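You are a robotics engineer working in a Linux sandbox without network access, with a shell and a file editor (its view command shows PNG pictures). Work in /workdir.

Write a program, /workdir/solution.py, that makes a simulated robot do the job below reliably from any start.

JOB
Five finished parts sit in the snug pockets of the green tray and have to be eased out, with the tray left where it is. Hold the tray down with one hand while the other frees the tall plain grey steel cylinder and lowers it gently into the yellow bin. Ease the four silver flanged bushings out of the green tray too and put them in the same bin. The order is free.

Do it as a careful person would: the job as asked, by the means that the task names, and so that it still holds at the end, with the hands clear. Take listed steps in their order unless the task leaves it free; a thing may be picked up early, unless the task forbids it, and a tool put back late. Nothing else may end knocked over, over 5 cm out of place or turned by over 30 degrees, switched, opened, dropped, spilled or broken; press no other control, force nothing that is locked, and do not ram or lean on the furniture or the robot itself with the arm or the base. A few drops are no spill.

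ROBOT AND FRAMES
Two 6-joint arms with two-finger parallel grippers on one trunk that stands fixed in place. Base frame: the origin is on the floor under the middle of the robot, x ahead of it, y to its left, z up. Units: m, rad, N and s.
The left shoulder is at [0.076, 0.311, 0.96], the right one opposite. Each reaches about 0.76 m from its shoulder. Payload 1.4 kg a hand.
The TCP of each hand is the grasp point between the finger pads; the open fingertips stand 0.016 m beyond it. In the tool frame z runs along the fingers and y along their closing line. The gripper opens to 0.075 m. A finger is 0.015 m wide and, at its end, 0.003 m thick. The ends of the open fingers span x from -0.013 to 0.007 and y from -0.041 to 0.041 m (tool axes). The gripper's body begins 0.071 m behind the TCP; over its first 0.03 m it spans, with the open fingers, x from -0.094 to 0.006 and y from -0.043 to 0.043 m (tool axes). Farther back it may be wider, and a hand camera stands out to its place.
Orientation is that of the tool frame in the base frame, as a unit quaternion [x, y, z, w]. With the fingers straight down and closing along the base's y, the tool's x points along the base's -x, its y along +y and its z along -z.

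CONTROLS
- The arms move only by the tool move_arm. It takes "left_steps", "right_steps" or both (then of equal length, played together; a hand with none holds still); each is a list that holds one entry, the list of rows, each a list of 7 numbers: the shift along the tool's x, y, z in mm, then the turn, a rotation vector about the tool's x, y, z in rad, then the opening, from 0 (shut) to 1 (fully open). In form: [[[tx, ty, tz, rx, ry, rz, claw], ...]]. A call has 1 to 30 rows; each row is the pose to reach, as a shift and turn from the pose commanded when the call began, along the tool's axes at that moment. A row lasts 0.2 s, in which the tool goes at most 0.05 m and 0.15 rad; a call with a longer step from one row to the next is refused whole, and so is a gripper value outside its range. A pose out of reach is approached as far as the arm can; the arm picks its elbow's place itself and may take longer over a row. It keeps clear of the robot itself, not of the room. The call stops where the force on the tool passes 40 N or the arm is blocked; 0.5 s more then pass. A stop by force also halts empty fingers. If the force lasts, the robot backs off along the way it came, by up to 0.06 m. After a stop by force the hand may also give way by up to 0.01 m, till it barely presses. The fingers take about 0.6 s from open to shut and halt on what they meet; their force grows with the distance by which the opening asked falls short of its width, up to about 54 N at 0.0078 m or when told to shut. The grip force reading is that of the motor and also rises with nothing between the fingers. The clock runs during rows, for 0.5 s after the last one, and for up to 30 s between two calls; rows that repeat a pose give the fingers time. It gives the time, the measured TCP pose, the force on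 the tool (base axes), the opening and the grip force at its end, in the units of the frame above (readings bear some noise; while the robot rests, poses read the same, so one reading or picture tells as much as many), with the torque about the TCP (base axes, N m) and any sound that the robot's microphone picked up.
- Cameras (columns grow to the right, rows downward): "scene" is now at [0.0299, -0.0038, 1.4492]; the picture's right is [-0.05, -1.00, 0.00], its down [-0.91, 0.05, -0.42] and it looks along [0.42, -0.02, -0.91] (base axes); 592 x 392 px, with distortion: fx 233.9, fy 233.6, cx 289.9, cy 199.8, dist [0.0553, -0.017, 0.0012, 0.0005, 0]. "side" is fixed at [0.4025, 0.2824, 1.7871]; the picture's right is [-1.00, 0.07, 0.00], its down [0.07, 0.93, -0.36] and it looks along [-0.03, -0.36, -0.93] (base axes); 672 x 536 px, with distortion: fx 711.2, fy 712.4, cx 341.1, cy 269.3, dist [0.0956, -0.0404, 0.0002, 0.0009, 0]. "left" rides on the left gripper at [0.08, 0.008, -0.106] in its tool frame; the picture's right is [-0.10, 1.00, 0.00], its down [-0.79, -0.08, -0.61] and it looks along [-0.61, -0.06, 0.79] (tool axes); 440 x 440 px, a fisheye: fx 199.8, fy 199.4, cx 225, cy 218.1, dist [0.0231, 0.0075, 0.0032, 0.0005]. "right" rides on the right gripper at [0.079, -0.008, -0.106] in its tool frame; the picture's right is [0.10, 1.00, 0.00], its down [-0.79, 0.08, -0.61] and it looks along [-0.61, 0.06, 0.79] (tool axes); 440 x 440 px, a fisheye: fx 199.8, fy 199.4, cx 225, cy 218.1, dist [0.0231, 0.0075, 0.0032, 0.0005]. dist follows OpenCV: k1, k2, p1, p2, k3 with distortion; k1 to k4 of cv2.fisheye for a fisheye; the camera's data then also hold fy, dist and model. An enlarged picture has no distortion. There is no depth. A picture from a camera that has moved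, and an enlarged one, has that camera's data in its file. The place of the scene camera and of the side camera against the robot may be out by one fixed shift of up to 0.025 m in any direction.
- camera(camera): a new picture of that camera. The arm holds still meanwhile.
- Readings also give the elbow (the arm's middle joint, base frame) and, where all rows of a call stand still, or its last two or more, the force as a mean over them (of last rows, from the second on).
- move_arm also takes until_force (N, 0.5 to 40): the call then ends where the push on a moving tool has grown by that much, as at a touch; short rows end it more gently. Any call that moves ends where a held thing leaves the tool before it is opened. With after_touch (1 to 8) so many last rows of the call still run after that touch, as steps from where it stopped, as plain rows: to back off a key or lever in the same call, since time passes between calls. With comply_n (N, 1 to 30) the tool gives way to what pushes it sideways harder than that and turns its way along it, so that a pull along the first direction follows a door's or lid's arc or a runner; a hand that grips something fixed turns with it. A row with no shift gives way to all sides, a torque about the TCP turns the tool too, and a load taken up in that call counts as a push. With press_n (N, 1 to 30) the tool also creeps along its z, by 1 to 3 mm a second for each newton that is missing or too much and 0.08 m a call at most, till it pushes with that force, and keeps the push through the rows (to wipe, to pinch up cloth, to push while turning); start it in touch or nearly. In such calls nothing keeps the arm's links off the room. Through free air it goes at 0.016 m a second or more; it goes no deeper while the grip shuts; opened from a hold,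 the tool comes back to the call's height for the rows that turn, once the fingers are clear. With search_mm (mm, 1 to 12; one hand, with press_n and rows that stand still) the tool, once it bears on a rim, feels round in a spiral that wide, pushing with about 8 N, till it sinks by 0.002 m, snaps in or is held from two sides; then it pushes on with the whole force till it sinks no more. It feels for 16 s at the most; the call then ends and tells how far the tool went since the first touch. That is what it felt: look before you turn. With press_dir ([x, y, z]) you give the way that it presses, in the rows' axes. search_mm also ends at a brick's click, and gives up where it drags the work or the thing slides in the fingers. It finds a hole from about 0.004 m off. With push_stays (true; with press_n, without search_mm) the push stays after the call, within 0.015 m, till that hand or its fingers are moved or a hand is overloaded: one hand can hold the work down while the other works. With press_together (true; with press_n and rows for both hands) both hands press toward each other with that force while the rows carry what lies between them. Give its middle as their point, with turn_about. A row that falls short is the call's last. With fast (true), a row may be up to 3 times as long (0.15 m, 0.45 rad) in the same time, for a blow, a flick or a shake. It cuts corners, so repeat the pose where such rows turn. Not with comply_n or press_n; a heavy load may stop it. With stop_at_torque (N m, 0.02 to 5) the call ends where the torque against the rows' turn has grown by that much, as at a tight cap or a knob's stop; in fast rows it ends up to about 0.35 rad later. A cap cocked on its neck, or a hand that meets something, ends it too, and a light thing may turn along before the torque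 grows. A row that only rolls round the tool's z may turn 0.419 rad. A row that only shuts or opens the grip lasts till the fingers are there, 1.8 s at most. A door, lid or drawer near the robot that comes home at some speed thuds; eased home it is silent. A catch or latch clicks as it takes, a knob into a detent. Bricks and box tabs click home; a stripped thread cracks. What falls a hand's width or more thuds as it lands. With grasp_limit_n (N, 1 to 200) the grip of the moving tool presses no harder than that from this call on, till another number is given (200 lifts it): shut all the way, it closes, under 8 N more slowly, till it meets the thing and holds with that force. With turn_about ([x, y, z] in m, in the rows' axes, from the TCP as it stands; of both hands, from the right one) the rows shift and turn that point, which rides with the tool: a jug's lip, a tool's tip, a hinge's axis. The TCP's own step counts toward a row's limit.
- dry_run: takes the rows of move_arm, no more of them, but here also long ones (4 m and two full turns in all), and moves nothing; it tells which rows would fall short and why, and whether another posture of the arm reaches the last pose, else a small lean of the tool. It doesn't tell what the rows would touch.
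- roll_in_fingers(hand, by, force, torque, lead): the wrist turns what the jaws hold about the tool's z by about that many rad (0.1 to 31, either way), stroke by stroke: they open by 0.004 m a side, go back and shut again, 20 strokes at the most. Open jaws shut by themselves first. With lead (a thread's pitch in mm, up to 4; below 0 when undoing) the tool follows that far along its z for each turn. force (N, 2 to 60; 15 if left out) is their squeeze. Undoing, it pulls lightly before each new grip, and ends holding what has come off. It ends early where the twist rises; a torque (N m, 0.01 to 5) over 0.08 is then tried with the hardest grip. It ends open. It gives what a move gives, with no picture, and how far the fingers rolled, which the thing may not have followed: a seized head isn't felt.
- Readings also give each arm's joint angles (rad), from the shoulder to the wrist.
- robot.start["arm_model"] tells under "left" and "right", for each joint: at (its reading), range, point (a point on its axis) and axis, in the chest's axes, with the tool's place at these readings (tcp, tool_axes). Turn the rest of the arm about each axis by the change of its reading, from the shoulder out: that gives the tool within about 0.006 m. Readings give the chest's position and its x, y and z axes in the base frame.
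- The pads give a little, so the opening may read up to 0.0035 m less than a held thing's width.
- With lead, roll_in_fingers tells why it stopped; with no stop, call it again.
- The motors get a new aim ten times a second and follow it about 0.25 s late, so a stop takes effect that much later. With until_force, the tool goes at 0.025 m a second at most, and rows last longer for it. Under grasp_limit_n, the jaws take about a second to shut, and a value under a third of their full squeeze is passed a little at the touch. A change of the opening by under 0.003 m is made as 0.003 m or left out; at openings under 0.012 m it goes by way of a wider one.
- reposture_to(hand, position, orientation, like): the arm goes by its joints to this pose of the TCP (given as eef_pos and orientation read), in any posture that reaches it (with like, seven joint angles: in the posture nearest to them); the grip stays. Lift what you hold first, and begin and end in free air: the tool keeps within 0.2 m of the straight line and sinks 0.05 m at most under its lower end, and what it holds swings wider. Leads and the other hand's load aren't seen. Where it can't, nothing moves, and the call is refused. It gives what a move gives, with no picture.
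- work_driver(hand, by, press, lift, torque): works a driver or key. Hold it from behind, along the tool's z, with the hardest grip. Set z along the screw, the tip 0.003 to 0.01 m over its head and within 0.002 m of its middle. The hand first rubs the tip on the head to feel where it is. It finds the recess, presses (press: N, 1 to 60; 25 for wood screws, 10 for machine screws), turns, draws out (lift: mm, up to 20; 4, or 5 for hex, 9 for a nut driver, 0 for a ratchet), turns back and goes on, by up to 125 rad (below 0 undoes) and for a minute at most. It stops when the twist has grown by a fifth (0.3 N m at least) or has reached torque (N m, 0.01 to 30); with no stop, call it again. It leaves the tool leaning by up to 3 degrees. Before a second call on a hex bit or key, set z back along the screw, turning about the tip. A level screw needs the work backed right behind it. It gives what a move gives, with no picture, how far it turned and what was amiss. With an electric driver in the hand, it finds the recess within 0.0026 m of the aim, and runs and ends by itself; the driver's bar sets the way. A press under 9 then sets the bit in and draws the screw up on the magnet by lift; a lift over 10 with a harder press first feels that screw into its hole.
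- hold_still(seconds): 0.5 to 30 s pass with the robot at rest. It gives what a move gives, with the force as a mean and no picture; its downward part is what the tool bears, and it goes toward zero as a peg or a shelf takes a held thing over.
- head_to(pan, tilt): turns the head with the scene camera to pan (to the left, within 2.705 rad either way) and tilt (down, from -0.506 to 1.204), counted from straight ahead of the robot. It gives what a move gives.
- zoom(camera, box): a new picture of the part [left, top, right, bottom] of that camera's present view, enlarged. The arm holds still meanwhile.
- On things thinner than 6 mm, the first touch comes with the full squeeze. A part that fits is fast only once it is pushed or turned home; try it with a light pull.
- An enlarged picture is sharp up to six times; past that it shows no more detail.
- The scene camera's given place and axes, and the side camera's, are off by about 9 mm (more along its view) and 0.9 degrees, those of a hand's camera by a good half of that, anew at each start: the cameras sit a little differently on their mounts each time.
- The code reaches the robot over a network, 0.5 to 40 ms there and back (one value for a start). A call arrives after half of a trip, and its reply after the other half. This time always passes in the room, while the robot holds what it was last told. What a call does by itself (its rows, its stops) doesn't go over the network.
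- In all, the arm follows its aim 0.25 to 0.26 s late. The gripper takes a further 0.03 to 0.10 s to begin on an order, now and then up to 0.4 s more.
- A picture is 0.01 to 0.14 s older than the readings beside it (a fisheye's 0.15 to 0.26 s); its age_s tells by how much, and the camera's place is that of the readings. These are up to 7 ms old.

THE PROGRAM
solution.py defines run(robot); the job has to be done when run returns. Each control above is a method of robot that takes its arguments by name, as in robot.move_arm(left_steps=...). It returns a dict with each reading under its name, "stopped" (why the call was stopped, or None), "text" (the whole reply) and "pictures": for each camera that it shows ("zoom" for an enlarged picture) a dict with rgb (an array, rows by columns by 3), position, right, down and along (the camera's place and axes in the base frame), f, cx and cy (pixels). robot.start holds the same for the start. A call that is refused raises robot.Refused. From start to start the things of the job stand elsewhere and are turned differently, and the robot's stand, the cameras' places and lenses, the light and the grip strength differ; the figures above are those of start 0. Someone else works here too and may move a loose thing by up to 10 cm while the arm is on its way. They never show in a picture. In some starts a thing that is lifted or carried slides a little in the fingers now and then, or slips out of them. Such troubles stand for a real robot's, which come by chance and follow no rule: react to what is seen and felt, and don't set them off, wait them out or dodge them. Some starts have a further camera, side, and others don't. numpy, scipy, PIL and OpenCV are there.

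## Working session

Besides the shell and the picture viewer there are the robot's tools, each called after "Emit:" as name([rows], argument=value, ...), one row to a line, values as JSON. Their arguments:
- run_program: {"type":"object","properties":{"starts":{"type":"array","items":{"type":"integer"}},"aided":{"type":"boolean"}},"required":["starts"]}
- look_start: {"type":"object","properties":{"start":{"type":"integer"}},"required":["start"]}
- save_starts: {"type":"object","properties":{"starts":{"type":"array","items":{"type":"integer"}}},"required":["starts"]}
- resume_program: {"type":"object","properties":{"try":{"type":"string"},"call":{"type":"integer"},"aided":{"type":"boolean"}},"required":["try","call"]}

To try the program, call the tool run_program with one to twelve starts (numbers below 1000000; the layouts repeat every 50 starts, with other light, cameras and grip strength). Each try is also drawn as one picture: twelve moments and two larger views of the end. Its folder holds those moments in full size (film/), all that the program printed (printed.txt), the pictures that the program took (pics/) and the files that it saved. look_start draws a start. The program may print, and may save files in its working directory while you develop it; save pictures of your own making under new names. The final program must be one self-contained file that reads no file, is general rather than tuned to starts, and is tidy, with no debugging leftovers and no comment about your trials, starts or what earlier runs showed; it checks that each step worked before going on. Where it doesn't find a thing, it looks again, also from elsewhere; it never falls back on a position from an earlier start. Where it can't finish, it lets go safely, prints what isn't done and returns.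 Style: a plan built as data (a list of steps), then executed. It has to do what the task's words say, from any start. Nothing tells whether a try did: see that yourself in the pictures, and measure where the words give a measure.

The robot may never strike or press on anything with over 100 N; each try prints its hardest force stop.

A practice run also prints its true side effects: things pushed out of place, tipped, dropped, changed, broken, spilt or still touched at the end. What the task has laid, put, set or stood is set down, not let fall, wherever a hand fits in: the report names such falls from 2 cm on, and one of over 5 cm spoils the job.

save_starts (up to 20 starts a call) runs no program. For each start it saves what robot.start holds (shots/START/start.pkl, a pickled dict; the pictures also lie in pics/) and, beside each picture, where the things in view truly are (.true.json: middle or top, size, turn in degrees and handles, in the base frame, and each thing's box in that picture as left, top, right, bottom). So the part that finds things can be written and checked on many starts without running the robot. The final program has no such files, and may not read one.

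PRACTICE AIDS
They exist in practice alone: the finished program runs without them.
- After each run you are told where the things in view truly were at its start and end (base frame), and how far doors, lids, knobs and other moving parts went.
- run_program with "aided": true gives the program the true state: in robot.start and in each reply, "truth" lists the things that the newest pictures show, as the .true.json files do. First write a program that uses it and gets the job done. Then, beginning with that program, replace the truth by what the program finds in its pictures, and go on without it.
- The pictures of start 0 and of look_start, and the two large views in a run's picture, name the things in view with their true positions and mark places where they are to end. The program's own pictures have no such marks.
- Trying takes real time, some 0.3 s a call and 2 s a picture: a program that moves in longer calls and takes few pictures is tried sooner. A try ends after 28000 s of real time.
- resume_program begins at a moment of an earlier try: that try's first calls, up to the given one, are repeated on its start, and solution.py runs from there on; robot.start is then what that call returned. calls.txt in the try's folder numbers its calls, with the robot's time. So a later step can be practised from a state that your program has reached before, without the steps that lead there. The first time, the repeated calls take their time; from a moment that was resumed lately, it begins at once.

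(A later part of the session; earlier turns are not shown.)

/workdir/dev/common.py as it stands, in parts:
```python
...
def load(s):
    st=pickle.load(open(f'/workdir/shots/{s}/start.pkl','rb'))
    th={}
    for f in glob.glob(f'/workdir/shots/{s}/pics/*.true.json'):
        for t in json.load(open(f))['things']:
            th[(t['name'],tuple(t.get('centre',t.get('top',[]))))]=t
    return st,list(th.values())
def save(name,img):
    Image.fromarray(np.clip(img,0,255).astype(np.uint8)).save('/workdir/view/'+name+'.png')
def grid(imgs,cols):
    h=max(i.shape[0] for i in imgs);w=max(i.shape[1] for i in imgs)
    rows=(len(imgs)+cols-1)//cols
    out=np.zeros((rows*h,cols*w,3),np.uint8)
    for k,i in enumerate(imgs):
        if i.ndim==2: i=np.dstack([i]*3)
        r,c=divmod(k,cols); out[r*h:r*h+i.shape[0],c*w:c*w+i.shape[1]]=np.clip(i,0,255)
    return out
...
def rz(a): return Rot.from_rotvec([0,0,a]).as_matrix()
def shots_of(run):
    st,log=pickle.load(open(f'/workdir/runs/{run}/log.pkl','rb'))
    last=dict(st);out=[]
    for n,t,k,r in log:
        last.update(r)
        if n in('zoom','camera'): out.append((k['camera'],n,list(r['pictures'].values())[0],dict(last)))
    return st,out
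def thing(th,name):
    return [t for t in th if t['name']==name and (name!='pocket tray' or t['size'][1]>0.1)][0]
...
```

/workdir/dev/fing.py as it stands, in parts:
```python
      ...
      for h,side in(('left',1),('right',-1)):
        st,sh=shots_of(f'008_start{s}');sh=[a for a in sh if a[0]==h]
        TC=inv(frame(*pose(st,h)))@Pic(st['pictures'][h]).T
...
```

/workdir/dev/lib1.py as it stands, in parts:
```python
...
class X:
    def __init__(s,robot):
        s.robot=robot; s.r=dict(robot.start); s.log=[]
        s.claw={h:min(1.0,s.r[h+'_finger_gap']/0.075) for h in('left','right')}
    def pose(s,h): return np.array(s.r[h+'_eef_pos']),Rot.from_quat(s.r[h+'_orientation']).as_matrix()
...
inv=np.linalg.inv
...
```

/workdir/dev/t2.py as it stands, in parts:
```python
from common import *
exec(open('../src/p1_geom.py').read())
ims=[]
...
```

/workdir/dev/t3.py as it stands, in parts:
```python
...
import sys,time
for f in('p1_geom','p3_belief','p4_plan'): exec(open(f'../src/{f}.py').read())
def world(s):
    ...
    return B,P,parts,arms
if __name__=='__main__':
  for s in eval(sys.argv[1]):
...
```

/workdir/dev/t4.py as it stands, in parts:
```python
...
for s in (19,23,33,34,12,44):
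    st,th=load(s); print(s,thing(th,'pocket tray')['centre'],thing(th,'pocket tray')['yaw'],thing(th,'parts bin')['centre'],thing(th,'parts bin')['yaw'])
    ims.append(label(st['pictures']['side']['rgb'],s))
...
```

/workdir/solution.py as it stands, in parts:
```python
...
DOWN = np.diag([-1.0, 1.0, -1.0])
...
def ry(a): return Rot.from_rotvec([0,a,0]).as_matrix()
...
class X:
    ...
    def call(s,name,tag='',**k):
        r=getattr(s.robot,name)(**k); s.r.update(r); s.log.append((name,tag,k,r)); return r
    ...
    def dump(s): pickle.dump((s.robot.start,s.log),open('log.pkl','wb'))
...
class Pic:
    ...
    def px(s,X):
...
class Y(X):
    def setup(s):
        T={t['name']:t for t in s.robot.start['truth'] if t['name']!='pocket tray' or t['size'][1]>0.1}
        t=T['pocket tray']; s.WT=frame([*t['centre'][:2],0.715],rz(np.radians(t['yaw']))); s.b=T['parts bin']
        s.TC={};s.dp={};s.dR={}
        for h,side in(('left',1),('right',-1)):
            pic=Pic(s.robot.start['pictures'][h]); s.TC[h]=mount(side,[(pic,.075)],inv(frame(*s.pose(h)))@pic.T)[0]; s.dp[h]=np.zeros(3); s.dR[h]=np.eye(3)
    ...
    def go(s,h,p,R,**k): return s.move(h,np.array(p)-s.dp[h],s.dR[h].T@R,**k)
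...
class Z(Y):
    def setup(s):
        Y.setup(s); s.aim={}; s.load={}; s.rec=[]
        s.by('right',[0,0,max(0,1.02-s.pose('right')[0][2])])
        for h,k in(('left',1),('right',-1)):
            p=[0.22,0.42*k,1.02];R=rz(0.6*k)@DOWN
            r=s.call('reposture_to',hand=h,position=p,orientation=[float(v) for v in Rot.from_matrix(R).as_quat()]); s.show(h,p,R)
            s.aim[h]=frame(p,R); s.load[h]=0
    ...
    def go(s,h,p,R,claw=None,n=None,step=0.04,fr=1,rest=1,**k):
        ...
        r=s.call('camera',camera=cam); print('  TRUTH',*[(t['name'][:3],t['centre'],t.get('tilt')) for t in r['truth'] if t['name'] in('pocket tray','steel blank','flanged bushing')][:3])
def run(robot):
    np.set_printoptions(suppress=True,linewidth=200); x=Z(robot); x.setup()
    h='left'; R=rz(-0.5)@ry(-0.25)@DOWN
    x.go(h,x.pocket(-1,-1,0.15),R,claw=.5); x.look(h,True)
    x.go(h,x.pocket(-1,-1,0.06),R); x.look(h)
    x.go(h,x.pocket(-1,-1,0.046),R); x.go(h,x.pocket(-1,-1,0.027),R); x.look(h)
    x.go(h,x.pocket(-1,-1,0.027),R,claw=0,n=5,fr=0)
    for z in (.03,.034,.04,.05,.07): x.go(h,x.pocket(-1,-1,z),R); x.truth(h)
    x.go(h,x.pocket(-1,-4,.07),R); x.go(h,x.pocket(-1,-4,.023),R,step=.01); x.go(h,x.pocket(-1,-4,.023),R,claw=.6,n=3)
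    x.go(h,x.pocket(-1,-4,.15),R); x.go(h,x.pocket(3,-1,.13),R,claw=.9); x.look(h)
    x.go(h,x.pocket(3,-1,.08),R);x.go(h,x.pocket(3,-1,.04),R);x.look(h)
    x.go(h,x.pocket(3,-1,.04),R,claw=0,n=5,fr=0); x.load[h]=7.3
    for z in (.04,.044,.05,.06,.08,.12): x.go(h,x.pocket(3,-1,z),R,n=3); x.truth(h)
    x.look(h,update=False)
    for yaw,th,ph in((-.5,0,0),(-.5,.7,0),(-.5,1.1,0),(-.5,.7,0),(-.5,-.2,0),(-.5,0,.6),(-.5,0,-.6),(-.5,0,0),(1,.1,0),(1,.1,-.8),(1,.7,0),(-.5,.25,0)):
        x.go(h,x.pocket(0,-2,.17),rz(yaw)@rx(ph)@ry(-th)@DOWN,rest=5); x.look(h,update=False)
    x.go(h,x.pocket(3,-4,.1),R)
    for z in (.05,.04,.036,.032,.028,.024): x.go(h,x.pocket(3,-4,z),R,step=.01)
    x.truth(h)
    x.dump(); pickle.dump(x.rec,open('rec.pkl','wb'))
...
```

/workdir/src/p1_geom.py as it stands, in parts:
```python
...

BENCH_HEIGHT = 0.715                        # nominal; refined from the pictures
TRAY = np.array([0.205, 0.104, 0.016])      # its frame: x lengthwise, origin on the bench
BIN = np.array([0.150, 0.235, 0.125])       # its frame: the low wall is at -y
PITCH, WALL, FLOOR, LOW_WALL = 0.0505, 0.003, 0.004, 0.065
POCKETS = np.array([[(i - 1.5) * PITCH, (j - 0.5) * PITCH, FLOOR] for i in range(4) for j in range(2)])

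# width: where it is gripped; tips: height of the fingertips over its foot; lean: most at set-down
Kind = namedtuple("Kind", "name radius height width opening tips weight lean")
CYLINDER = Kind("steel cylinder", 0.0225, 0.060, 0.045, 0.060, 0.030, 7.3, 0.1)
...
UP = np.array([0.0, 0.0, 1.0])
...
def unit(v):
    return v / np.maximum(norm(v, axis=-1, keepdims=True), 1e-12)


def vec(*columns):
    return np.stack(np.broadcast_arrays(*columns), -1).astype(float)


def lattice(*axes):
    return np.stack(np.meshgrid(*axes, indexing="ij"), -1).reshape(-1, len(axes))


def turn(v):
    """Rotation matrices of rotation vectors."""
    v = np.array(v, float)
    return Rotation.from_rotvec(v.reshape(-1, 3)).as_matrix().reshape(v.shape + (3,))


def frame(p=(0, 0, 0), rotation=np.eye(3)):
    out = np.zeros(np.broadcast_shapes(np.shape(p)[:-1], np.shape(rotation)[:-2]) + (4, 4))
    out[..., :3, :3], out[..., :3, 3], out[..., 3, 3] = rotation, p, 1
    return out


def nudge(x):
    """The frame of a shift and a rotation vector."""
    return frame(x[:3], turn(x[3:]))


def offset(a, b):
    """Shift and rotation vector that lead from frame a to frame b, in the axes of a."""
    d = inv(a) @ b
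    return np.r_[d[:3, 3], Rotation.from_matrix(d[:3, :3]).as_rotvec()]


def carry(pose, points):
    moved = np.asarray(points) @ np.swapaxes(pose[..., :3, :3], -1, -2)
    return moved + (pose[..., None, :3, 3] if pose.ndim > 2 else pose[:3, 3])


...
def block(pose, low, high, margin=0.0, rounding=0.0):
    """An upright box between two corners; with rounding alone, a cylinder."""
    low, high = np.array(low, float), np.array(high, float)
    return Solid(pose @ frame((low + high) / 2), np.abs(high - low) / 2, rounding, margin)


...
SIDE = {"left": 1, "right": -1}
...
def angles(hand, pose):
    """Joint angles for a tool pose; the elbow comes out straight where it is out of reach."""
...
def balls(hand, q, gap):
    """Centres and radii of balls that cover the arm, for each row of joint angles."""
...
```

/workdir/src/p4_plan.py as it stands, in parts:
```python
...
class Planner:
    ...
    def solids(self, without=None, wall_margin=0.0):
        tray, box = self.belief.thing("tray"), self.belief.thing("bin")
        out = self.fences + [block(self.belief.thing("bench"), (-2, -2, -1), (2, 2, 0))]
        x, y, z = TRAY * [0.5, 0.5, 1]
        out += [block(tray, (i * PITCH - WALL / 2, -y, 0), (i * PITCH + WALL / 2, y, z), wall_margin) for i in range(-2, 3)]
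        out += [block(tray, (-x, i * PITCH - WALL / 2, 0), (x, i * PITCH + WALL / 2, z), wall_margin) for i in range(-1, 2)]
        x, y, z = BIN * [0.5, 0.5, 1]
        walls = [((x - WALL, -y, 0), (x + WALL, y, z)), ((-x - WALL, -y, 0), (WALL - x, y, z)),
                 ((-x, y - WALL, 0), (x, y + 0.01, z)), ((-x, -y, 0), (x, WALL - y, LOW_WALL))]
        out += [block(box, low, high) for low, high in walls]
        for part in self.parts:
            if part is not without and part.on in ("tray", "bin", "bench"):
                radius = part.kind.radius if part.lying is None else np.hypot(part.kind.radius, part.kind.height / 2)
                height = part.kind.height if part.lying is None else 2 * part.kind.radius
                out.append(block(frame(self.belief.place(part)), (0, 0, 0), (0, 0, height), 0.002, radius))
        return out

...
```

View /workdir/view/a.png

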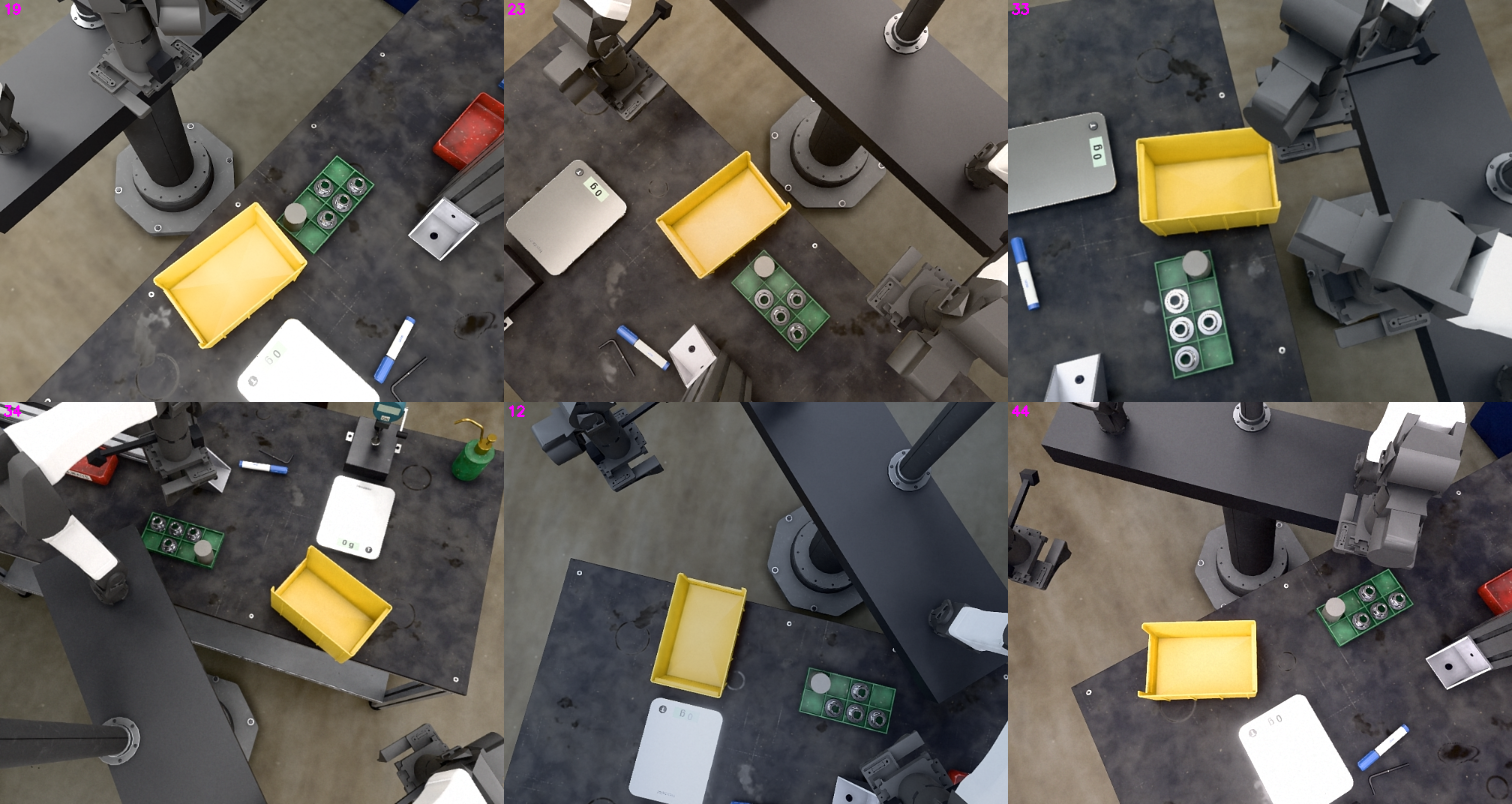

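```bash
cd /workdir/src; python - <<'E'
s=open('p1_geom.py').read()
s=s.replace('''
# width: where''','''BIN_WALLS = np.array([                      # opposite corners of the walls and of the lip
    [(72, -117.5, 0), (75, 117.5, 125)], [(-75, -117.5, 0), (-72, 117.5, 125)], [(-75, 114.5, 0), (75, 117.5, 125)],
    [(-75, -117.5, 0), (75, -114.5, 65)], [(-70, 117.5, 115), (70, 125, 120)]]) / 1000

# width: where''').replace("PITCH, WALL, FLOOR, LOW_WALL = 0.0505, 0.003, 0.004, 0.065","PITCH, WALL, FLOOR = 0.0505, 0.003, 0.004")
open('p1_geom.py','w').write(s)
s=open('p4_plan.py').read()
a=s.index("        x, y, z = BIN * [0.5"); b=s.index("        out += [block(box")
s=s[:a]+s[b:].replace("in walls]","in BIN_WALLS]")
open('p4_plan.py','w').write(s)
E
cat > p2_vision.py <<'E'
# ------------------------------------------------------------------ seeing

Sighting = namedtuple("Sighting", "pose cover matched share")


def ramp(value, low, high):
    return np.clip((value - low) / (high - low), 0, 1)


def sample(image, pixels):
    flat = np.float32(pixels).reshape(len(pixels), -1, 2)
    values = cv2.remap(image, flat[..., 0], flat[..., 1], cv2.INTER_LINEAR, borderMode=cv2.BORDER_REPLICATE)
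    return values.reshape(pixels.shape[:-1] + image.shape[2:])


def along_lines(lines, step):
    """Evenly spread points on line segments, and the direction at each."""
    points, directions = [], []
    for a, b in np.array(lines, float):
        count = max(1, round(norm(b - a) / step))
        points += [a + (b - a) * (i + 0.5) / count for i in range(count)]
        directions += [unit(b - a)] * count
    return np.array(points), np.array(directions)


class Picture:
    """A picture with its lens. Its methods take points in the camera's frame."""

    def __init__(self, camera, data):
        self.camera, self.data = camera, data
        self.rgb = np.float32(data["rgb"])
        axes = Rotation.from_matrix(np.array([data["right"], data["down"], data["along"]]).T)
        self.pose = frame(data["position"], axes.as_matrix())
        self.joints = self.mount = self.gap = None
        self.screens = np.zeros((0, 3)), np.zeros(0)

    @functools.cached_property
    def shade(self):
        return np.log(self.rgb + 12)

    @functools.cached_property
    def brightness(self):
        return np.log(self.rgb @ np.float32([0.3, 0.5, 0.2]) + 15)

    @functools.cached_property
    def green(self):
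        r, g, b = cv2.split(cv2.GaussianBlur(self.rgb, (0, 0), 1.0))
        return ramp((g - np.maximum(r, b)) / (g + 20), 0.04, 0.1)

    @functools.cached_property
    def yellow(self):
        r, g, b = cv2.split(cv2.GaussianBlur(self.rgb, (0, 0), 1.0))
        return ramp((np.minimum(r, g) - b) / (np.maximum(r, g) + 20), 0.19, 0.27)

    def pixels(self, points):
        x, y, z = points[..., 0], points[..., 1], points[..., 2]
        if self.data.get("model") == "fisheye":
            r = np.maximum(np.hypot(x, y), 1e-9)
            angle = np.arctan2(r, z)
            scale = angle * np.polyval([*self.data["dist"][::-1], 1], angle * angle) / r
            x, y = x * scale, y * scale
        else:
            x, y = x / np.maximum(z, 1e-3), y / np.maximum(z, 1e-3)
            if self.data.get("model") == "radial":
                k1, k2, p1, p2, k3 = self.data["dist"]
                r2 = np.minimum(x * x + y * y, 3)
                scale = 1 + r2 * (k1 + r2 * (k2 + r2 * k3))
                x, y = (x * scale + 2 * p1 * x * y + p2 * (r2 + 2 * x * x),
                        y * scale + p1 * (r2 + 2 * y * y) + 2 * p2 * x * y)
        return vec(self.data["f"] * x + self.data["cx"], self.data.get("fy", self.data["f"]) * y + self.data["cy"])

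    def shows(self, points):
        """Whether points are in the picture and not behind the robot or a part."""
        pixels, rays = self.pixels(points), unit(points)
        centres, radii = self.screens
        behind = (rays @ centres.T > np.sqrt((centres ** 2).sum(1) - radii ** 2)).any(-1)
        inside = ((pixels > 3) & (pixels < np.array(self.rgb.shape[1::-1]) - 4)).all(-1)
        return inside & (rays[..., 2] > 0.42) & ~behind

    def crossings(self, pose, points, directions):
        """Pixels of points on a thing's edges, and the direction across each edge."""
        pixels = self.pixels(carry(pose, points))
        along = unit(self.pixels(carry(pose, points + 1e-3 * directions)) - pixels)
        return pixels, along[..., ::-1] * [1, -1]


Edges = namedtuple("Edges", "picture points targets normals weights")


def fit_edges(pose, find_edges, spans, leeway):
    """Moves a pose until its edges lie on those that find_edges(pose, span) finds, in ever narrower spans."""
    def misses(x):
        return np.concatenate([((e.picture.pixels(carry(pose @ nudge(x), e.points)) - e.targets) * e.normals).sum(1)
                               for e in edges])

    def penalties(x):
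        miss = misses(x) / max(0.4, span * 0.15)
        return np.r_[weights * np.sign(miss) * np.sqrt(np.log1p(miss * miss)), x / leeway]

    x = np.zeros(6)
    for span in spans:
        edges = find_edges(pose @ nudge(x), span)
        weights = np.concatenate([e.weights for e in edges])
        fit = least_squares(penalties, x, x_scale=[0.001] * 3 + [0.01] * 3, max_nfev=20)
        x = fit.x
    matched = ((weights > 0.3) & (np.abs(misses(x)) < 0.9)).sum()
    visible = sum(e.picture.shows(carry(pose @ nudge(x), e.points)).sum() for e in edges)
    cover = 6 * inv(fit.jac.T @ fit.jac) + np.diag(np.square([0.0003] * 3 + [0.002] * 3))
    return Sighting(pose @ nudge(x), cover, matched, matched / max(visible, 1))


TRAY_RIDGES = along_lines(
    [[(i * PITCH, j * PITCH + d, TRAY[2]) for d in (-0.021, 0.021)] for i in range(-2, 3) for j in (-0.5, 0.5)]
    + [[((i + 0.5) * PITCH + d, j * PITCH, TRAY[2]) for d in (-0.021, 0.021)] for i in range(-2, 2) for j in (-1, 0, 1)],
    0.0047)
BIN_SLABS = np.vstack([BIN_WALLS, [[BIN * [-0.5, -0.5, 0], BIN * [0.5, 0.5, 0] + UP * FLOOR]]])
BIN_EDGES = along_lines([(a, b) for slab in BIN_SLABS for a, b in itertools.combinations(lattice(*slab.T), 2)
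                         if (a != b).sum() == 1 and norm(a - b) > 0.02], 0.008)


def tray_edges(picture, pose, span):
    """The bright tops of the tray's walls, sought within span mm of where the pose has them."""
    points, directions = TRAY_RIDGES
    pixels, normals = picture.crossings(pose, points, directions)
    per_mm = np.abs(((picture.pixels(carry(pose, points + 1e-3 * directions[:, [1, 0, 2]])) - pixels) * normals).sum(1))
    per_mm = per_mm[:, None]
    steps = np.linspace(-1, 1, 41) * np.maximum(span * per_mm, 1.5)

    def read(image, shift=0.0):
        return sample(image, pixels[:, None] + (steps + shift)[..., None] * normals[:, None])

    top = (read(picture.brightness, 0.75 * per_mm) + read(picture.brightness, -0.75 * per_mm)) / 2
    flanks = [np.maximum(top - read(picture.brightness, side * np.maximum(1.5 * per_mm + 1.3, 2)), 0) for side in (1, -1)]
    return strongest(picture, pose, points, pixels, normals, steps,
                     (np.sqrt(flanks[0] * flanks[1]) * read(picture.green) - 0.04) / 0.12)


def bin_edges(picture, pose, span):
    """The outline of the yellow bin, sought within span mm of where the pose has it."""
    points, directions = BIN_EDGES
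    eye = inv(pose)[:3, 3]
    aside = 0.0004 * unit(np.cross(points - eye, directions))

    def hits_bin(through):
        t = (BIN_SLABS - eye) / (through - eye)[:, None, None]
        return (t.min(2).max(2) < t.max(2).min(2)).any(1)

    outward = 1.0 * hits_bin(points - aside) - hits_bin(points + aside)
    points, directions, aside = (a[outward != 0] for a in (points, directions, aside * outward[:, None]))
    pixels, normals = picture.crossings(pose, points, directions)
    per_mm = ((picture.pixels(carry(pose, points + 2.5 * aside)) - pixels) * normals).sum(1)[:, None]
    normals = normals * np.sign(per_mm)
    steps = np.linspace(-1, 1, 61) * np.maximum(span * np.abs(per_mm), 2)

    def read(image, shift):
        return sample(image, pixels[:, None] + (steps + shift)[..., None] * normals[:, None])

    hue = picture.rgb[..., :2].min(-1) - picture.rgb[..., 2]
    drop = (read(hue, -1) - read(hue, 1)) * read(picture.yellow, -2) * (read(hue, 3.5) < 0.6 * read(hue, -2))
    return strongest(picture, pose, points, pixels, normals, steps, (drop - 5) / 25)


def strongest(picture, pose, points, pixels, normals, steps, response):
    best, rows = response.argmax(1), np.arange(len(points))
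    weights = response[rows, best].clip(0, 1) * (best % (steps.shape[1] - 1) > 0) * picture.shows(carry(pose, points))
    return [Edges(picture, points, pixels + normals * steps[rows, best, None], normals, weights)]


Look = namedtuple("Look", "size level colour edges spans")
LOOKS = {"tray": Look(TRAY, 0.012, "green", tray_edges, (12, 8, 5, 3, 2)),
         "bin": Look(BIN, 0.11, "yellow", bin_edges, (30, 18, 10, 5, 3))}


def guesses(picture, name, pose, reach, turns, count):
    """Poses within reach of this one, shifted and turned on the bench, whose footprint has the thing's colour."""
    look, cell = LOOKS[name], 0.004
    half = int((norm(look.size[:2]) / 2 + 0.015) / cell)
    own, wide = (np.arange(-n, n + 1) * cell for n in (half, half + int(reach / cell)))
    ground = carry(pose, lattice(wide, wide, [look.level])).reshape(len(wide), -1, 3)
    evidence = np.float32((2 * sample(getattr(picture, look.colour), picture.pixels(ground)) - 0.7) * picture.shows(ground))
    scores = []
    for angle in turns:
        outside = (np.abs(lattice(own, own) @ turn(UP * angle)[:2, :2]) - look.size[:2] / 2).max(1)
        template = np.select([outside < 0.001, outside < 0.016], [1, -1]).reshape(len(own), -1)
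        scores.append(cv2.matchTemplate(evidence, np.float32(template), cv2.TM_CCORR))
    scores, found = np.ravel(scores), []
    places = lattice(turns, wide[half:-half], wide[half:-half])
    for _ in range(count):
        angle, x, y = place = places[scores.argmax()]
        scores[norm((places - place) * [0.06, 1, 1], axis=1) < 0.018] = -np.inf
        found.append(pose @ frame([x, y, 0], turn(UP * angle)))
    return found


def sight(picture, name, poses):
    """The best fit of the tray or the bin that starts from one of these poses, or None."""
    look = LOOKS[name]
    fits = [fit_edges(pose, functools.partial(look.edges, picture), look.spans, np.array([0.02] * 3 + [0.05, 0.05, 0.1]))
            for pose in poses]
    best = max(fits, key=lambda fit: fit.matched * fit.share)
    return best if best.matched >= 40 and best.share >= 0.55 else None


def finger_edges(hand, gap):
    """Edges of the fingers that the hand's own camera sees, in the tool's frame."""
    finger = [[(7, 2.45, 15), (7, 7.4, -12.5)], [(7, 7.4, -12.5), (7, 21.45, -46)], [(-8.1, 0.1, 12), (-17.9, 0.1, 0)],
              [(-17.9, 0.1, 0), (-40.1, 1.6, -25)]] + [[(6, 0.2, 16), (6, 1.4, 16)]] * 3
    rack = [[(7, -30, -64), (7, -14, -64)], [(7, -35, -66), (7, -35, -72)]]
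    return along_lines(np.vstack([(np.array(lines) / 1000 + [0, gap / 2, 0]) * [1, side, 1]
                                  for side, lines in ((SIDE[hand], finger + rack), (-SIDE[hand], finger))]), 0.003)


def camera_mount(pictures, nominal):
    """Where a hand's camera truly sits in the tool's frame, from its pictures of the open fingers."""
    points, directions = finger_edges(pictures[0].camera, pictures[0].gap)
    points, directions = carry(inv(nominal), points), directions @ nominal[:3, :3]

    def contrast(picture, pose, steps):
        pixels, normals = picture.crossings(pose, points, directions)
        sides = [sum(sample(picture.shade, (pixels + k * normals[:, ::-1] * [1, -1])[:, None]
                            + (steps + side)[:, None] * normals[:, None]) for k in (-1.5, 0, 1.5)) for side in (-0.8, 0.8)]
        step = norm(sides[0] - sides[1], axis=-1) / 3
        return pixels, normals, step / (step + 0.25)

    def find_edges(pose, span):
        steps, found = np.linspace(-0.6, 0.6, 41) * span, []
        for picture in pictures:
            pixels, normals, response = contrast(picture, pose, steps)
            found += strongest(picture, pose, points, pixels, normals, np.tile(steps, (len(points), 1)), response)
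        return found

    shifts, score = lattice(range(-14, 15), range(-14, 15), range(-30, 31, 2)) / 1000, 0
    steps = np.arange(-70, 70.1, 0.5)
    for picture in pictures:
        pixels, normals, response = (a[::2] for a in contrast(picture, frame(), steps))
        response = gaussian_filter1d(maximum_filter1d(response, 5), 2)
        across = ((picture.pixels(points[::2] + shifts[:, None]) - pixels) * normals).sum(-1)
        score = score + response[np.arange(len(pixels)), np.searchsorted(steps[:-1], across - 0.25)].mean(1)
    fits = [fit_edges(frame(shifts[score.argmax()] + UP * depth), find_edges, (6.5, 4, 2.5), np.array([1] * 3 + [0.008] * 3))
            for depth in (0, -0.003, 0.003)]
    return nominal @ inv(max(fits, key=lambda fit: fit.matched).pose)


E
cd ../dev; cat > t5.py <<'E'
from common import *
import sys,time
for f in('p1_geom','p2_vision','p3_belief','p4_plan'): exec(open(f'../src/{f}.py').read())
np.set_printoptions(precision=1,suppress=True,linewidth=200)
def draw(pic,name,CT,S=1):
    im=cv2.resize(pic.data['rgb'],None,fx=S,fy=S,interpolation=cv2.INTER_CUBIC); e=LOOKS[name].edges(pic,CT,3)[0]; u=pic.pixels(carry(CT,e.points)); m=((u-e.targets)*e.normals).sum(1); v=pic.shows(carry(CT,e.points))
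    for a,w,mm,vv in zip(u,e.weights,m,v): cv2.circle(im,tuple(int(x) for x in ((a+.5)*S-.5)*16),16,(0,0,255) if not vv else (0,255,255) if w>.3 and abs(mm)<.9 else (255,0,0),-1,cv2.LINE_AA,4)
    return im
if __name__=='__main__':
  m,M=pickle.load(open('ba.pkl','rb'))
  for s in(1,3,5,14,34):
      for h,side in SIDE.items():
        st,sh=shots_of(f'008_start{s}');sh=[a for a in sh if a[0]==h]
        def P(d): p=Picture(h,d);p.gap=.075;return p
        p0=P(st['pictures'][h]);TC=inv(frame(*pose(st,h)))@p0.pose
        print(s,h,end=': ')
        for k,v in dict(start=[p0],open=[P(sh[1][2])],both=[p0,P(sh[1][2])]).items():
            t0=time.time();C=camera_mount(v,TC);print(k,(carry(C@inv(M[s,side]),[0,0,.01])-[0,0,.01])*1000,end=' ')
        print('%.1fs'%(time.time()-t0))
  ims=[]
  for s in (1,3,5,14):
    st,sh=shots_of(f'006_start{s}'); b=thing(st['truth'],'parts bin'); WB=frame([*b['centre'][:2],.715],rz(np.radians(b['yaw'])))
    for h,n,d,r in [a for a in sh if a[0]=='right'][-3:]:
        pic=Picture(h,d); T=frame(*pose(r,h)); WC=T@M[s,SIDE[h]]; C,rad=balls(h,angles(h,T)[None],r[h+'_finger_gap']); C=carry(inv(WC),C[0]); k=norm(C,axis=1)>rad+.03; pic.screens=C[k],rad[k]+.004
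        t0=time.time(); g=guesses(pic,'bin',inv(WC)@WB,.1,np.radians(np.arange(-30,31,10)),2)
        f=fit_edges(g[0],functools.partial(bin_edges,pic),LOOKS['bin'].spans,np.array([.02]*3+[.05,.05,.1]))
        print(s,f.matched,'%.2f'%f.share,offset(inv(WC)@WB,g[0])*1000,offset(inv(WC)@WB,f.pose)*1000,np.sqrt(np.diag(f.cover))*1000,'%.2f'%(time.time()-t0)); ims.append(draw(pic,'bin',f.pose))
  save('a',grid(ims,4))
E
python t5.py
```

```text
1 left: start [-0.4  0.3  0.5] open [-0.3  0.1  0.6] both [-0.4  0.1  0.7] 0.3s
1 right: start [-0.2  0.6  0.3] open [-0.1  0.1 -0. ] both [-0.1  0.2  0. ] 0.3s
3 left: start [ 6.2  0.2 10.7] open [-0.3 -0.1 -0. ] both [-0.3  0.1  0.2] 0.3s
3 right: start [-0.1  0.7  0.3] open [-0.2  0.2  0.2] both [-0.2  0.2  0.2] 0.3s
5 left: start [-0.4  0.4  0.3] open [-0.3  0.1  0.1] both [-0.3  0.1  0.2] 0.3s
5 right: start [-0.4  0.6  0.2] open [-0.2  0.1  0.1] both [-0.2  0.2  0.1] 0.3s
14 left: start [-1.   0.5  0.4] open [-0.5  0.3  0.1] both [-0.5  0.3  0.2] 0.3s
14 right: start [-0.5  0.5  0.1] open [-0.3  0.1  0.2] both [-0.4  0.2  0.2] 0.3s
34 left: start [-0.3  0.3  0.1] open [-0.5 -0.1 -0.1] both [-0.3  0.   0. ] 0.3s
34 right: start [-0.3  0.3  0. ] open [-0.2 -0.2  0.1] both [-0.2 -0.1  0.1] 0.3s
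1 12 0.15 [68. 88. -0. -0.  0. -0.] [ 52.3 101.5  -6.7  -9.9 -23.3  -1.9] [ 20.1  36.2  27.7 102.   60.   78. ] 0.12
1 78 0.87 [   8.    12.    -0.    -0.    -0.  -174.5] [ 17.1  -9.8  -2.9  -6.4 -83.9 -36.3] [ 3.1  0.8  1.   8.3 28.4  5. ] 0.10
1 92 0.61 [ 4.  8.  0. -0. -0. -0.] [ 15.3  -6.   -3.1 -22.8 -51.2 -15.3] [0.6 0.7 0.6 7.3 5.6 3.1] 0.11
3 0 0.00 [  72.   -48.     0.    -0.     0.  -523.6] [  72.   -48.     0.    -0.     0.  -523.6] [ 49.   49.   49.  122.5 122.5 245. ] 0.08
3 85 0.66 [-8. -0.  0. -0. -0.  0.] [-15.9 -10.3   0.4   6.1  46.9   1.9] [ 2.2  0.7  0.8  6.5 22.   4.8] 0.10
3 63 0.62 [-8.  4.  0. -0. -0.  0.] [ -5.7 -10.9  -2.9 -38.3  14.5   8.8] [ 1.9  0.7  0.8  7.2 19.5  3.8] 0.11
5 69 1.00 [ -48.    20.     0.    -0.    -0.  -523.6] [-13.4  -9.   -4.2 -59.2  69.2 -48.1] [ 2.2  1.8  2.3 76.7 21.2 33.3] 0.12
5 63 0.67 [   4.    16.     0.     0.    -0.  -174.5] [ -8.7   4.4  -1.3  50.   49.1 -30.8] [ 1.9  0.8  0.7  9.  18.   5. ] 0.12
5 69 0.70 [-4. 12.  0.  0.  0. -0.] [-12.5   2.9  -3.6  42.4  40.2 -10.8] [ 1.3  0.7  0.7  7.3 11.3  3.4] 0.11
14 0 0.00 [-100.   -88.     0.     0.    -0.  -174.5] [-100.   -88.     0.     0.    -0.  -174.5] [ 49.   49.   49.  122.5 122.5 245. ] 0.08
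14 184 0.83 [ 8.  8.  0.  0. -0. -0.] [ 10.3  -0.8  -6.3  12.4 -33.5 -21. ] [ 0.4  0.6  0.7 10.7  6.   3.1] 0.11
14 59 0.57 [ 4.  4.  0. -0. -0. -0.] [ -0.2 -12.3 -14.    7.4  22.2   5. ] [ 2.   0.8  0.9 10.3 17.6  4. ] 0.13
```

View /workdir/view/a.png

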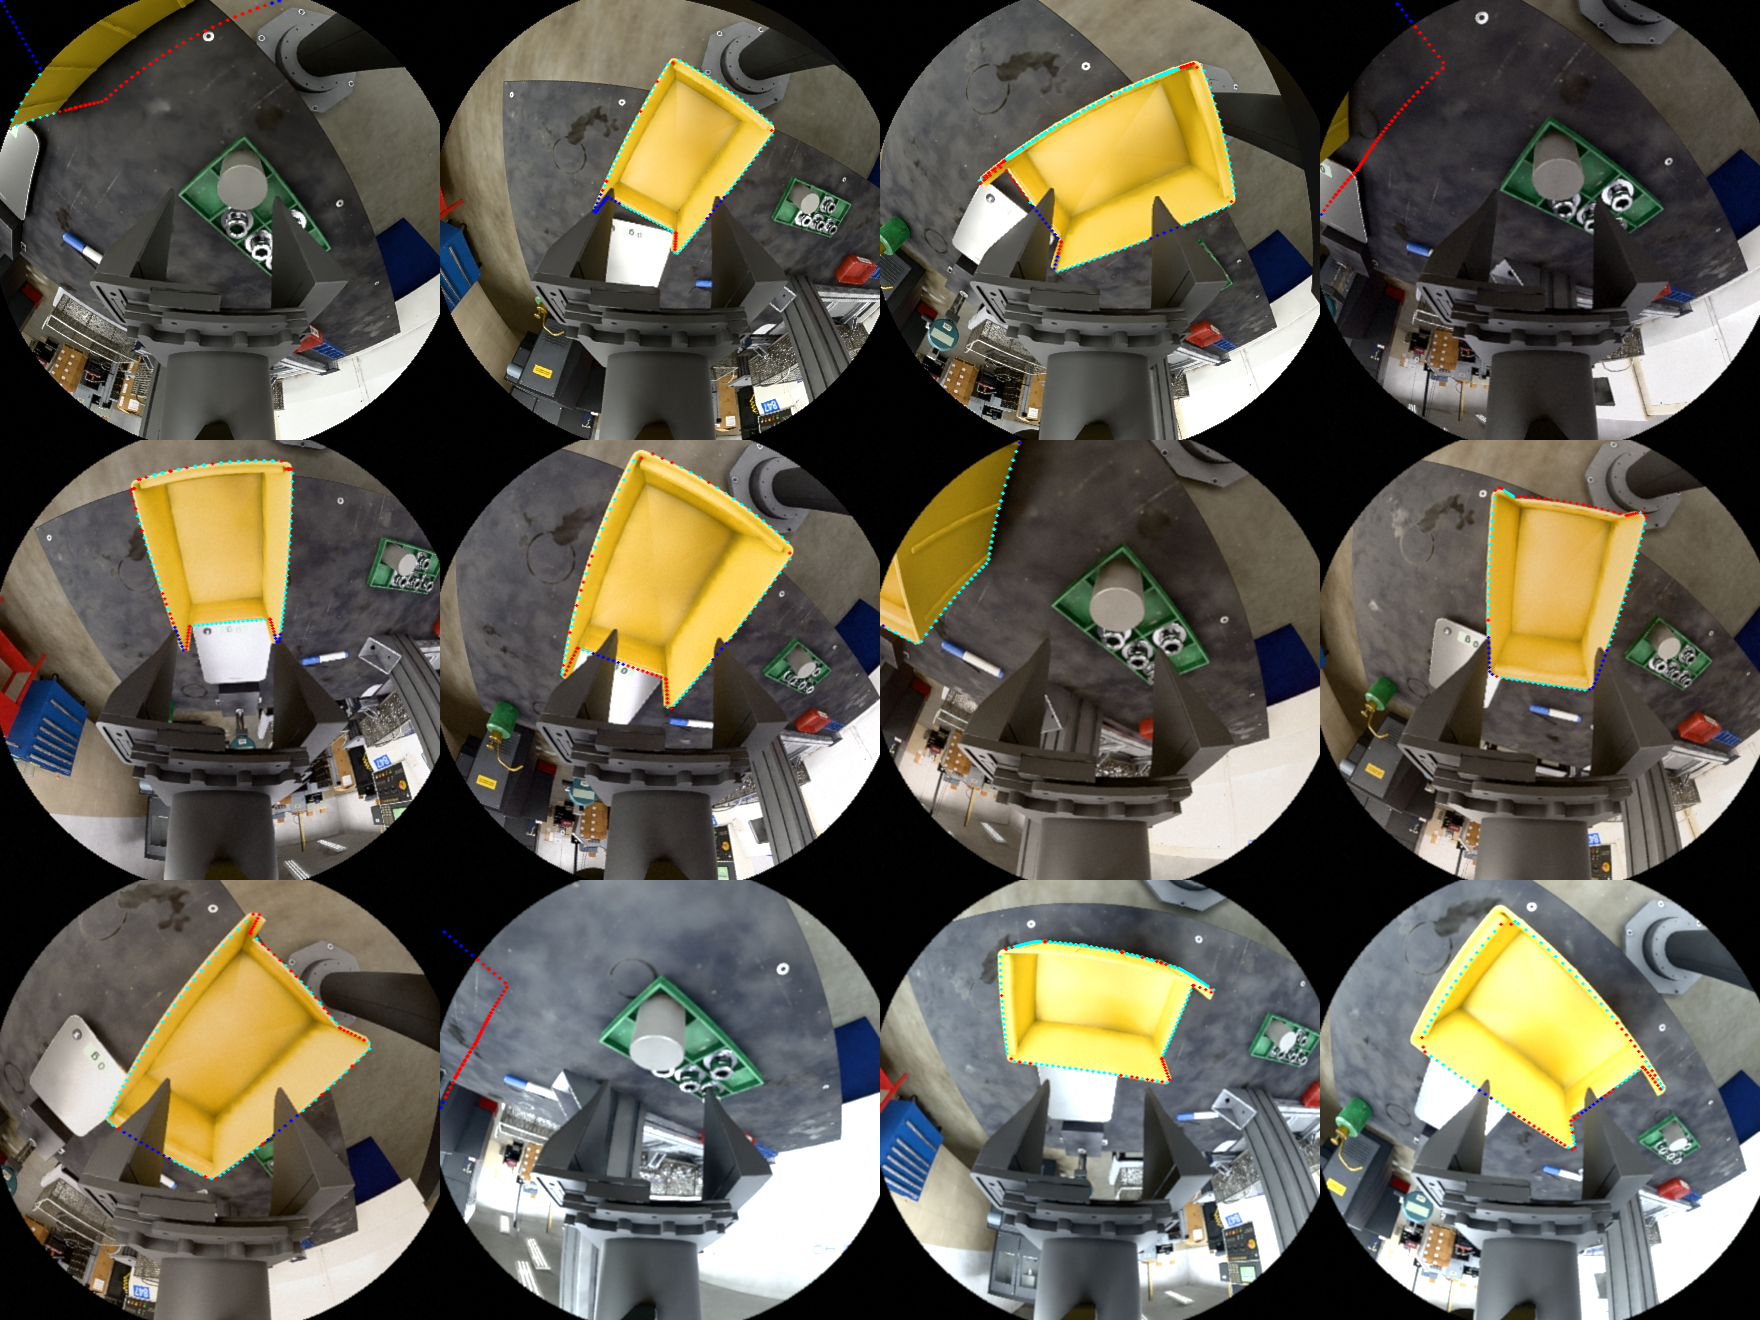

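```bash
cd /workdir; cp solution.py dev/exp011.py; python - <<'E'
s=open('dev/exp011.py').read()
a=s.index('def run(robot):'); b=s.rindex('def fk6')
s=s[:a]+'''def run(robot):
    np.set_printoptions(suppress=True,linewidth=200); x=Z(robot); x.setup()
    h='right'; c=np.array([*x.b['centre'][:2],0.715])
    x.call('zoom',camera=h,box=[115,125,335,345])
    def shots():
        r=x.call('camera',camera=h); b=[t for t in r['truth'] if t['name']=='parts bin'][0]['box']
        x.call('zoom',camera=h,box=[max(0,b[0]-10),max(0,b[1]-10),min(440,b[2]+10),min(440,b[3]+10)])
    for cam in('side','scene'):
        r=x.call('camera',camera=cam); b=[t for t in r['truth'] if t['name']=='parts bin'][0]['box']
        x.call('zoom',camera=cam,box=[b[0]-10,b[1]-10,b[2]+10,b[3]+10])
    for d,yaw,t in(([0.03,0,.22],0,0),([0.0,0.05,.2],1.2,0),([0,-0.05,.2],-1.2,0),([-.02,0,.2],0,.5),([0,.12,.2],-1,.4),([0,-.12,.2],1,.4)):
        x.go(h,c+d,rz(yaw)@ry(-t)@DOWN); shots()
    x.dump()
'''+s[b:]
open('solution.py','w').write(s)
E
```

```text
(no output)
```

Emit:
run_program(starts=[1,5,14], aided=true)

```text
start 1: the program crashed; ended at 4 s after 5 calls; force stops 0; side effects: none; picture: runs/012_start1/film.png
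truly, at the start (base frame, m): pocket tray middle [0.427, 0.08, 0.723], turned -90.0 degrees; steel blank middle [0.402, 0.004, 0.749], turned -90.0 degrees; parts bin middle [0.396, -0.267, 0.777], turned 73.0 degrees; flanged bushing middle [0.402, 0.105, 0.732], turned -90.0 degrees; flanged bushing middle [0.452, 0.105, 0.732], turned -90.0 degrees; flanged bushing middle [0.452, 0.055, 0.732], turned -90.0 degrees; flanged bushing middle [0.452, 0.156, 0.732], turned -90.0 degrees; reject tray middle [0.564, 0.42, 0.735], turned -90.0 degrees
truly, at the end (base frame, m): pocket tray middle [0.427, 0.08, 0.723], turned -90.0 degrees; steel blank middle [0.402, 0.004, 0.749], turned -90.0 degrees; parts bin middle [0.396, -0.267, 0.777], turned 73.0 degrees; flanged bushing middle [0.402, 0.105, 0.732], turned -90.0 degrees; flanged bushing middle [0.452, 0.105, 0.732], turned -90.0 degrees; flanged bushing middle [0.452, 0.055, 0.732], turned -90.0 degrees; flanged bushing middle [0.452, 0.156, 0.732], turned -90.0 degrees
1 right t 1.1 p [ 0.2548 -0.1031  1.0313] err [0.1 0.  0. ] None F [-0.3, 0.0, -0.1] M [0.01, 0.02, 0.01] gap 0.075 0.0 stop None
2 left t 2.1 p [0.2206 0.4205 1.0201] err [0.6 0.5 0.1] [ 0.2  0.3 -0.3] F [3.6, 3.0, 3.8] M [0.04, 0.04, -0.05] gap 0.075 0.0 stop None
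3 right t 3.7 p [ 0.222  -0.4219  1.0198] err [ 2.  -1.9 -0.2] [-0.3  0.5 -0.1] F [2.5, 0.0, 0.4] M [-0.08, -0.02, -0.06] gap 0.075 0.1 stop None
Traceback (most recent call last):
  File "solution.py", line 230, in run
    r=x.call('camera',camera=cam); b=[t for t in r['truth'] if t['name']=='parts bin'][0]['box']
                                     ~~~~~~~~~~~~~~~~~~~~~~~~~~~~~~~~~~~~~~~~~~~~~~~~~~~~^^^^^^^
KeyError: 'box'

start 5: the program crashed; ended at 4 s after 5 calls; force stops 0; side effects: none; picture: runs/012_start5/film.png
truly, at the start (base frame, m): pocket tray middle [0.477, 0.13, 0.723], turned -90.0 degrees; steel blank middle [0.452, 0.054, 0.749], turned -90.0 degrees; parts bin middle [0.464, -0.166, 0.777], turned -72.0 degrees; flanged bushing middle [0.452, 0.155, 0.732], turned -90.0 degrees; flanged bushing middle [0.502, 0.155, 0.732], turned -90.0 degrees; flanged bushing middle [0.502, 0.105, 0.732], turned -90.0 degrees; flanged bushing middle [0.502, 0.206, 0.732], turned -90.0 degrees
truly, at the end (base frame, m): pocket tray middle [0.477, 0.13, 0.723], turned -90.0 degrees; steel blank middle [0.452, 0.054, 0.749], turned -90.0 degrees; parts bin middle [0.464, -0.166, 0.777], turned -72.0 degrees; flanged bushing middle [0.452, 0.155, 0.732], turned -90.0 degrees; flanged bushing middle [0.502, 0.155, 0.732], turned -90.0 degrees; flanged bushing middle [0.502, 0.105, 0.732], turned -90.0 degrees; flanged bushing middle [0.502, 0.206, 0.732], turned -90.0 degrees
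1 right t 1.1 p [ 0.2543 -0.0974  1.0312] err [0.1 0.  0. ] None F [-0.3, 0.5, -0.9] M [-0.02, 0.02, 0.01] gap 0.0751 0.1 stop None
2 left t 2.5 p [0.2211 0.4221 1.0197] err [ 1.1  2.1 -0.3] [ 0.2  0.3 -0.1] F [3.3, -0.2, -0.5] M [0.07, -0.03, 0.04] gap 0.0751 0.0 stop None
3 right t 4.2 p [ 0.2225 -0.4221  1.0196] err [ 2.5 -2.1 -0.4] [-0.5  0.  -0.1] F [4.5, -0.7, 2.4] M [-0.04, 0.03, -0.05] gap 0.0751 0.1 stop None
Traceback (most recent call last):
  File "solution.py", line 230, in run
    r=x.call('camera',camera=cam); b=[t for t in r['truth'] if t['name']=='parts bin'][0]['box']
                                     ~~~~~~~~~~~~~~~~~~~~~~~~~~~~~~~~~~~~~~~~~~~~~~~~~~~~^^^^^^^
KeyError: 'box'

start 14: the program crashed; ended at 4 s after 5 calls; force stops 0; side effects: none; picture: runs/012_start14/film.png
truly, at the start (base frame, m): pocket tray middle [0.52, 0.122, 0.723], turned -90.0 degrees; steel blank middle [0.495, 0.046, 0.749], turned -90.0 degrees; parts bin middle [0.494, -0.321, 0.777], turned 173.0 degrees; flanged bushing middle [0.495, 0.147, 0.732], turned -90.0 degrees; flanged bushing middle [0.545, 0.147, 0.732], turned -90.0 degrees; flanged bushing middle [0.545, 0.097, 0.732], turned -90.0 degrees; flanged bushing middle [0.545, 0.198, 0.732], turned -90.0 degrees
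truly, at the end (base frame, m): pocket tray middle [0.52, 0.122, 0.723], turned -90.0 degrees; steel blank middle [0.495, 0.046, 0.749], turned -90.0 degrees; parts bin middle [0.494, -0.321, 0.777], turned 173.0 degrees; flanged bushing middle [0.495, 0.147, 0.732], turned -90.0 degrees; flanged bushing middle [0.545, 0.147, 0.732], turned -90.0 degrees; flanged bushing middle [0.545, 0.097, 0.732], turned -90.0 degrees; flanged bushing middle [0.545, 0.198, 0.732], turned -90.0 degrees
1 right t 1.1 p [ 0.2546 -0.1014  1.0303] err [0.1 0.  0. ] None F [0.6, -0.5, 0.3] M [-0.01, 0.01, 0.02] gap 0.0751 0.0 stop None
2 left t 2.0 p [0.2207 0.421  1.0195] err [ 0.7  1.  -0.5] [-0.2  0.2 -0.6] F [3.7, 2.1, 2.8] M [0.03, 0.08, -0.07] gap 0.0751 0.0 stop None
3 right t 3.6 p [ 0.2222 -0.4232  1.0191] err [ 2.2 -3.2 -0.9] [-0.8  0.  -0.2] F [2.9, -1.7, 1.7] M [-0.1, -0.02, -0.07] gap 0.0751 0.0 stop None
Traceback (most recent call last):
  File "solution.py", line 230, in run
    r=x.call('camera',camera=cam); b=[t for t in r['truth'] if t['name']=='parts bin'][0]['box']
                                     ~~~~~~~~~~~~~~~~~~~~~~~~~~~~~~~~~~~~~~~~~~~~~~~~~~~~^^^^^^^
KeyError: 'box'
```

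```bash
cd /workdir; python - <<'E'
s=open('solution.py').read()
s=s.replace("b=[t for t in r['truth'] if t['name']=='parts bin'][0]['box']","b=box(r)")
s=s.replace("    def shots():","""    def box(r):
        p=Pic(list(r['pictures'].values())[0]); u=p.px(carry(inv(p.T)@frame(c,rz(np.radians(x.b['yaw']))),[[i*.08,j*.125,k] for i in(-1,1) for j in(-1,1) for k in(0,.125)])); return [int(v) for v in (*u.min(0),*u.max(0))]
    def shots():""").replace("in('side','scene')","in('scene',)")
s+="\ndef print(*a,**k): pass\n"
open('solution.py','w').write(s)
E
```

```text
(no output)
```

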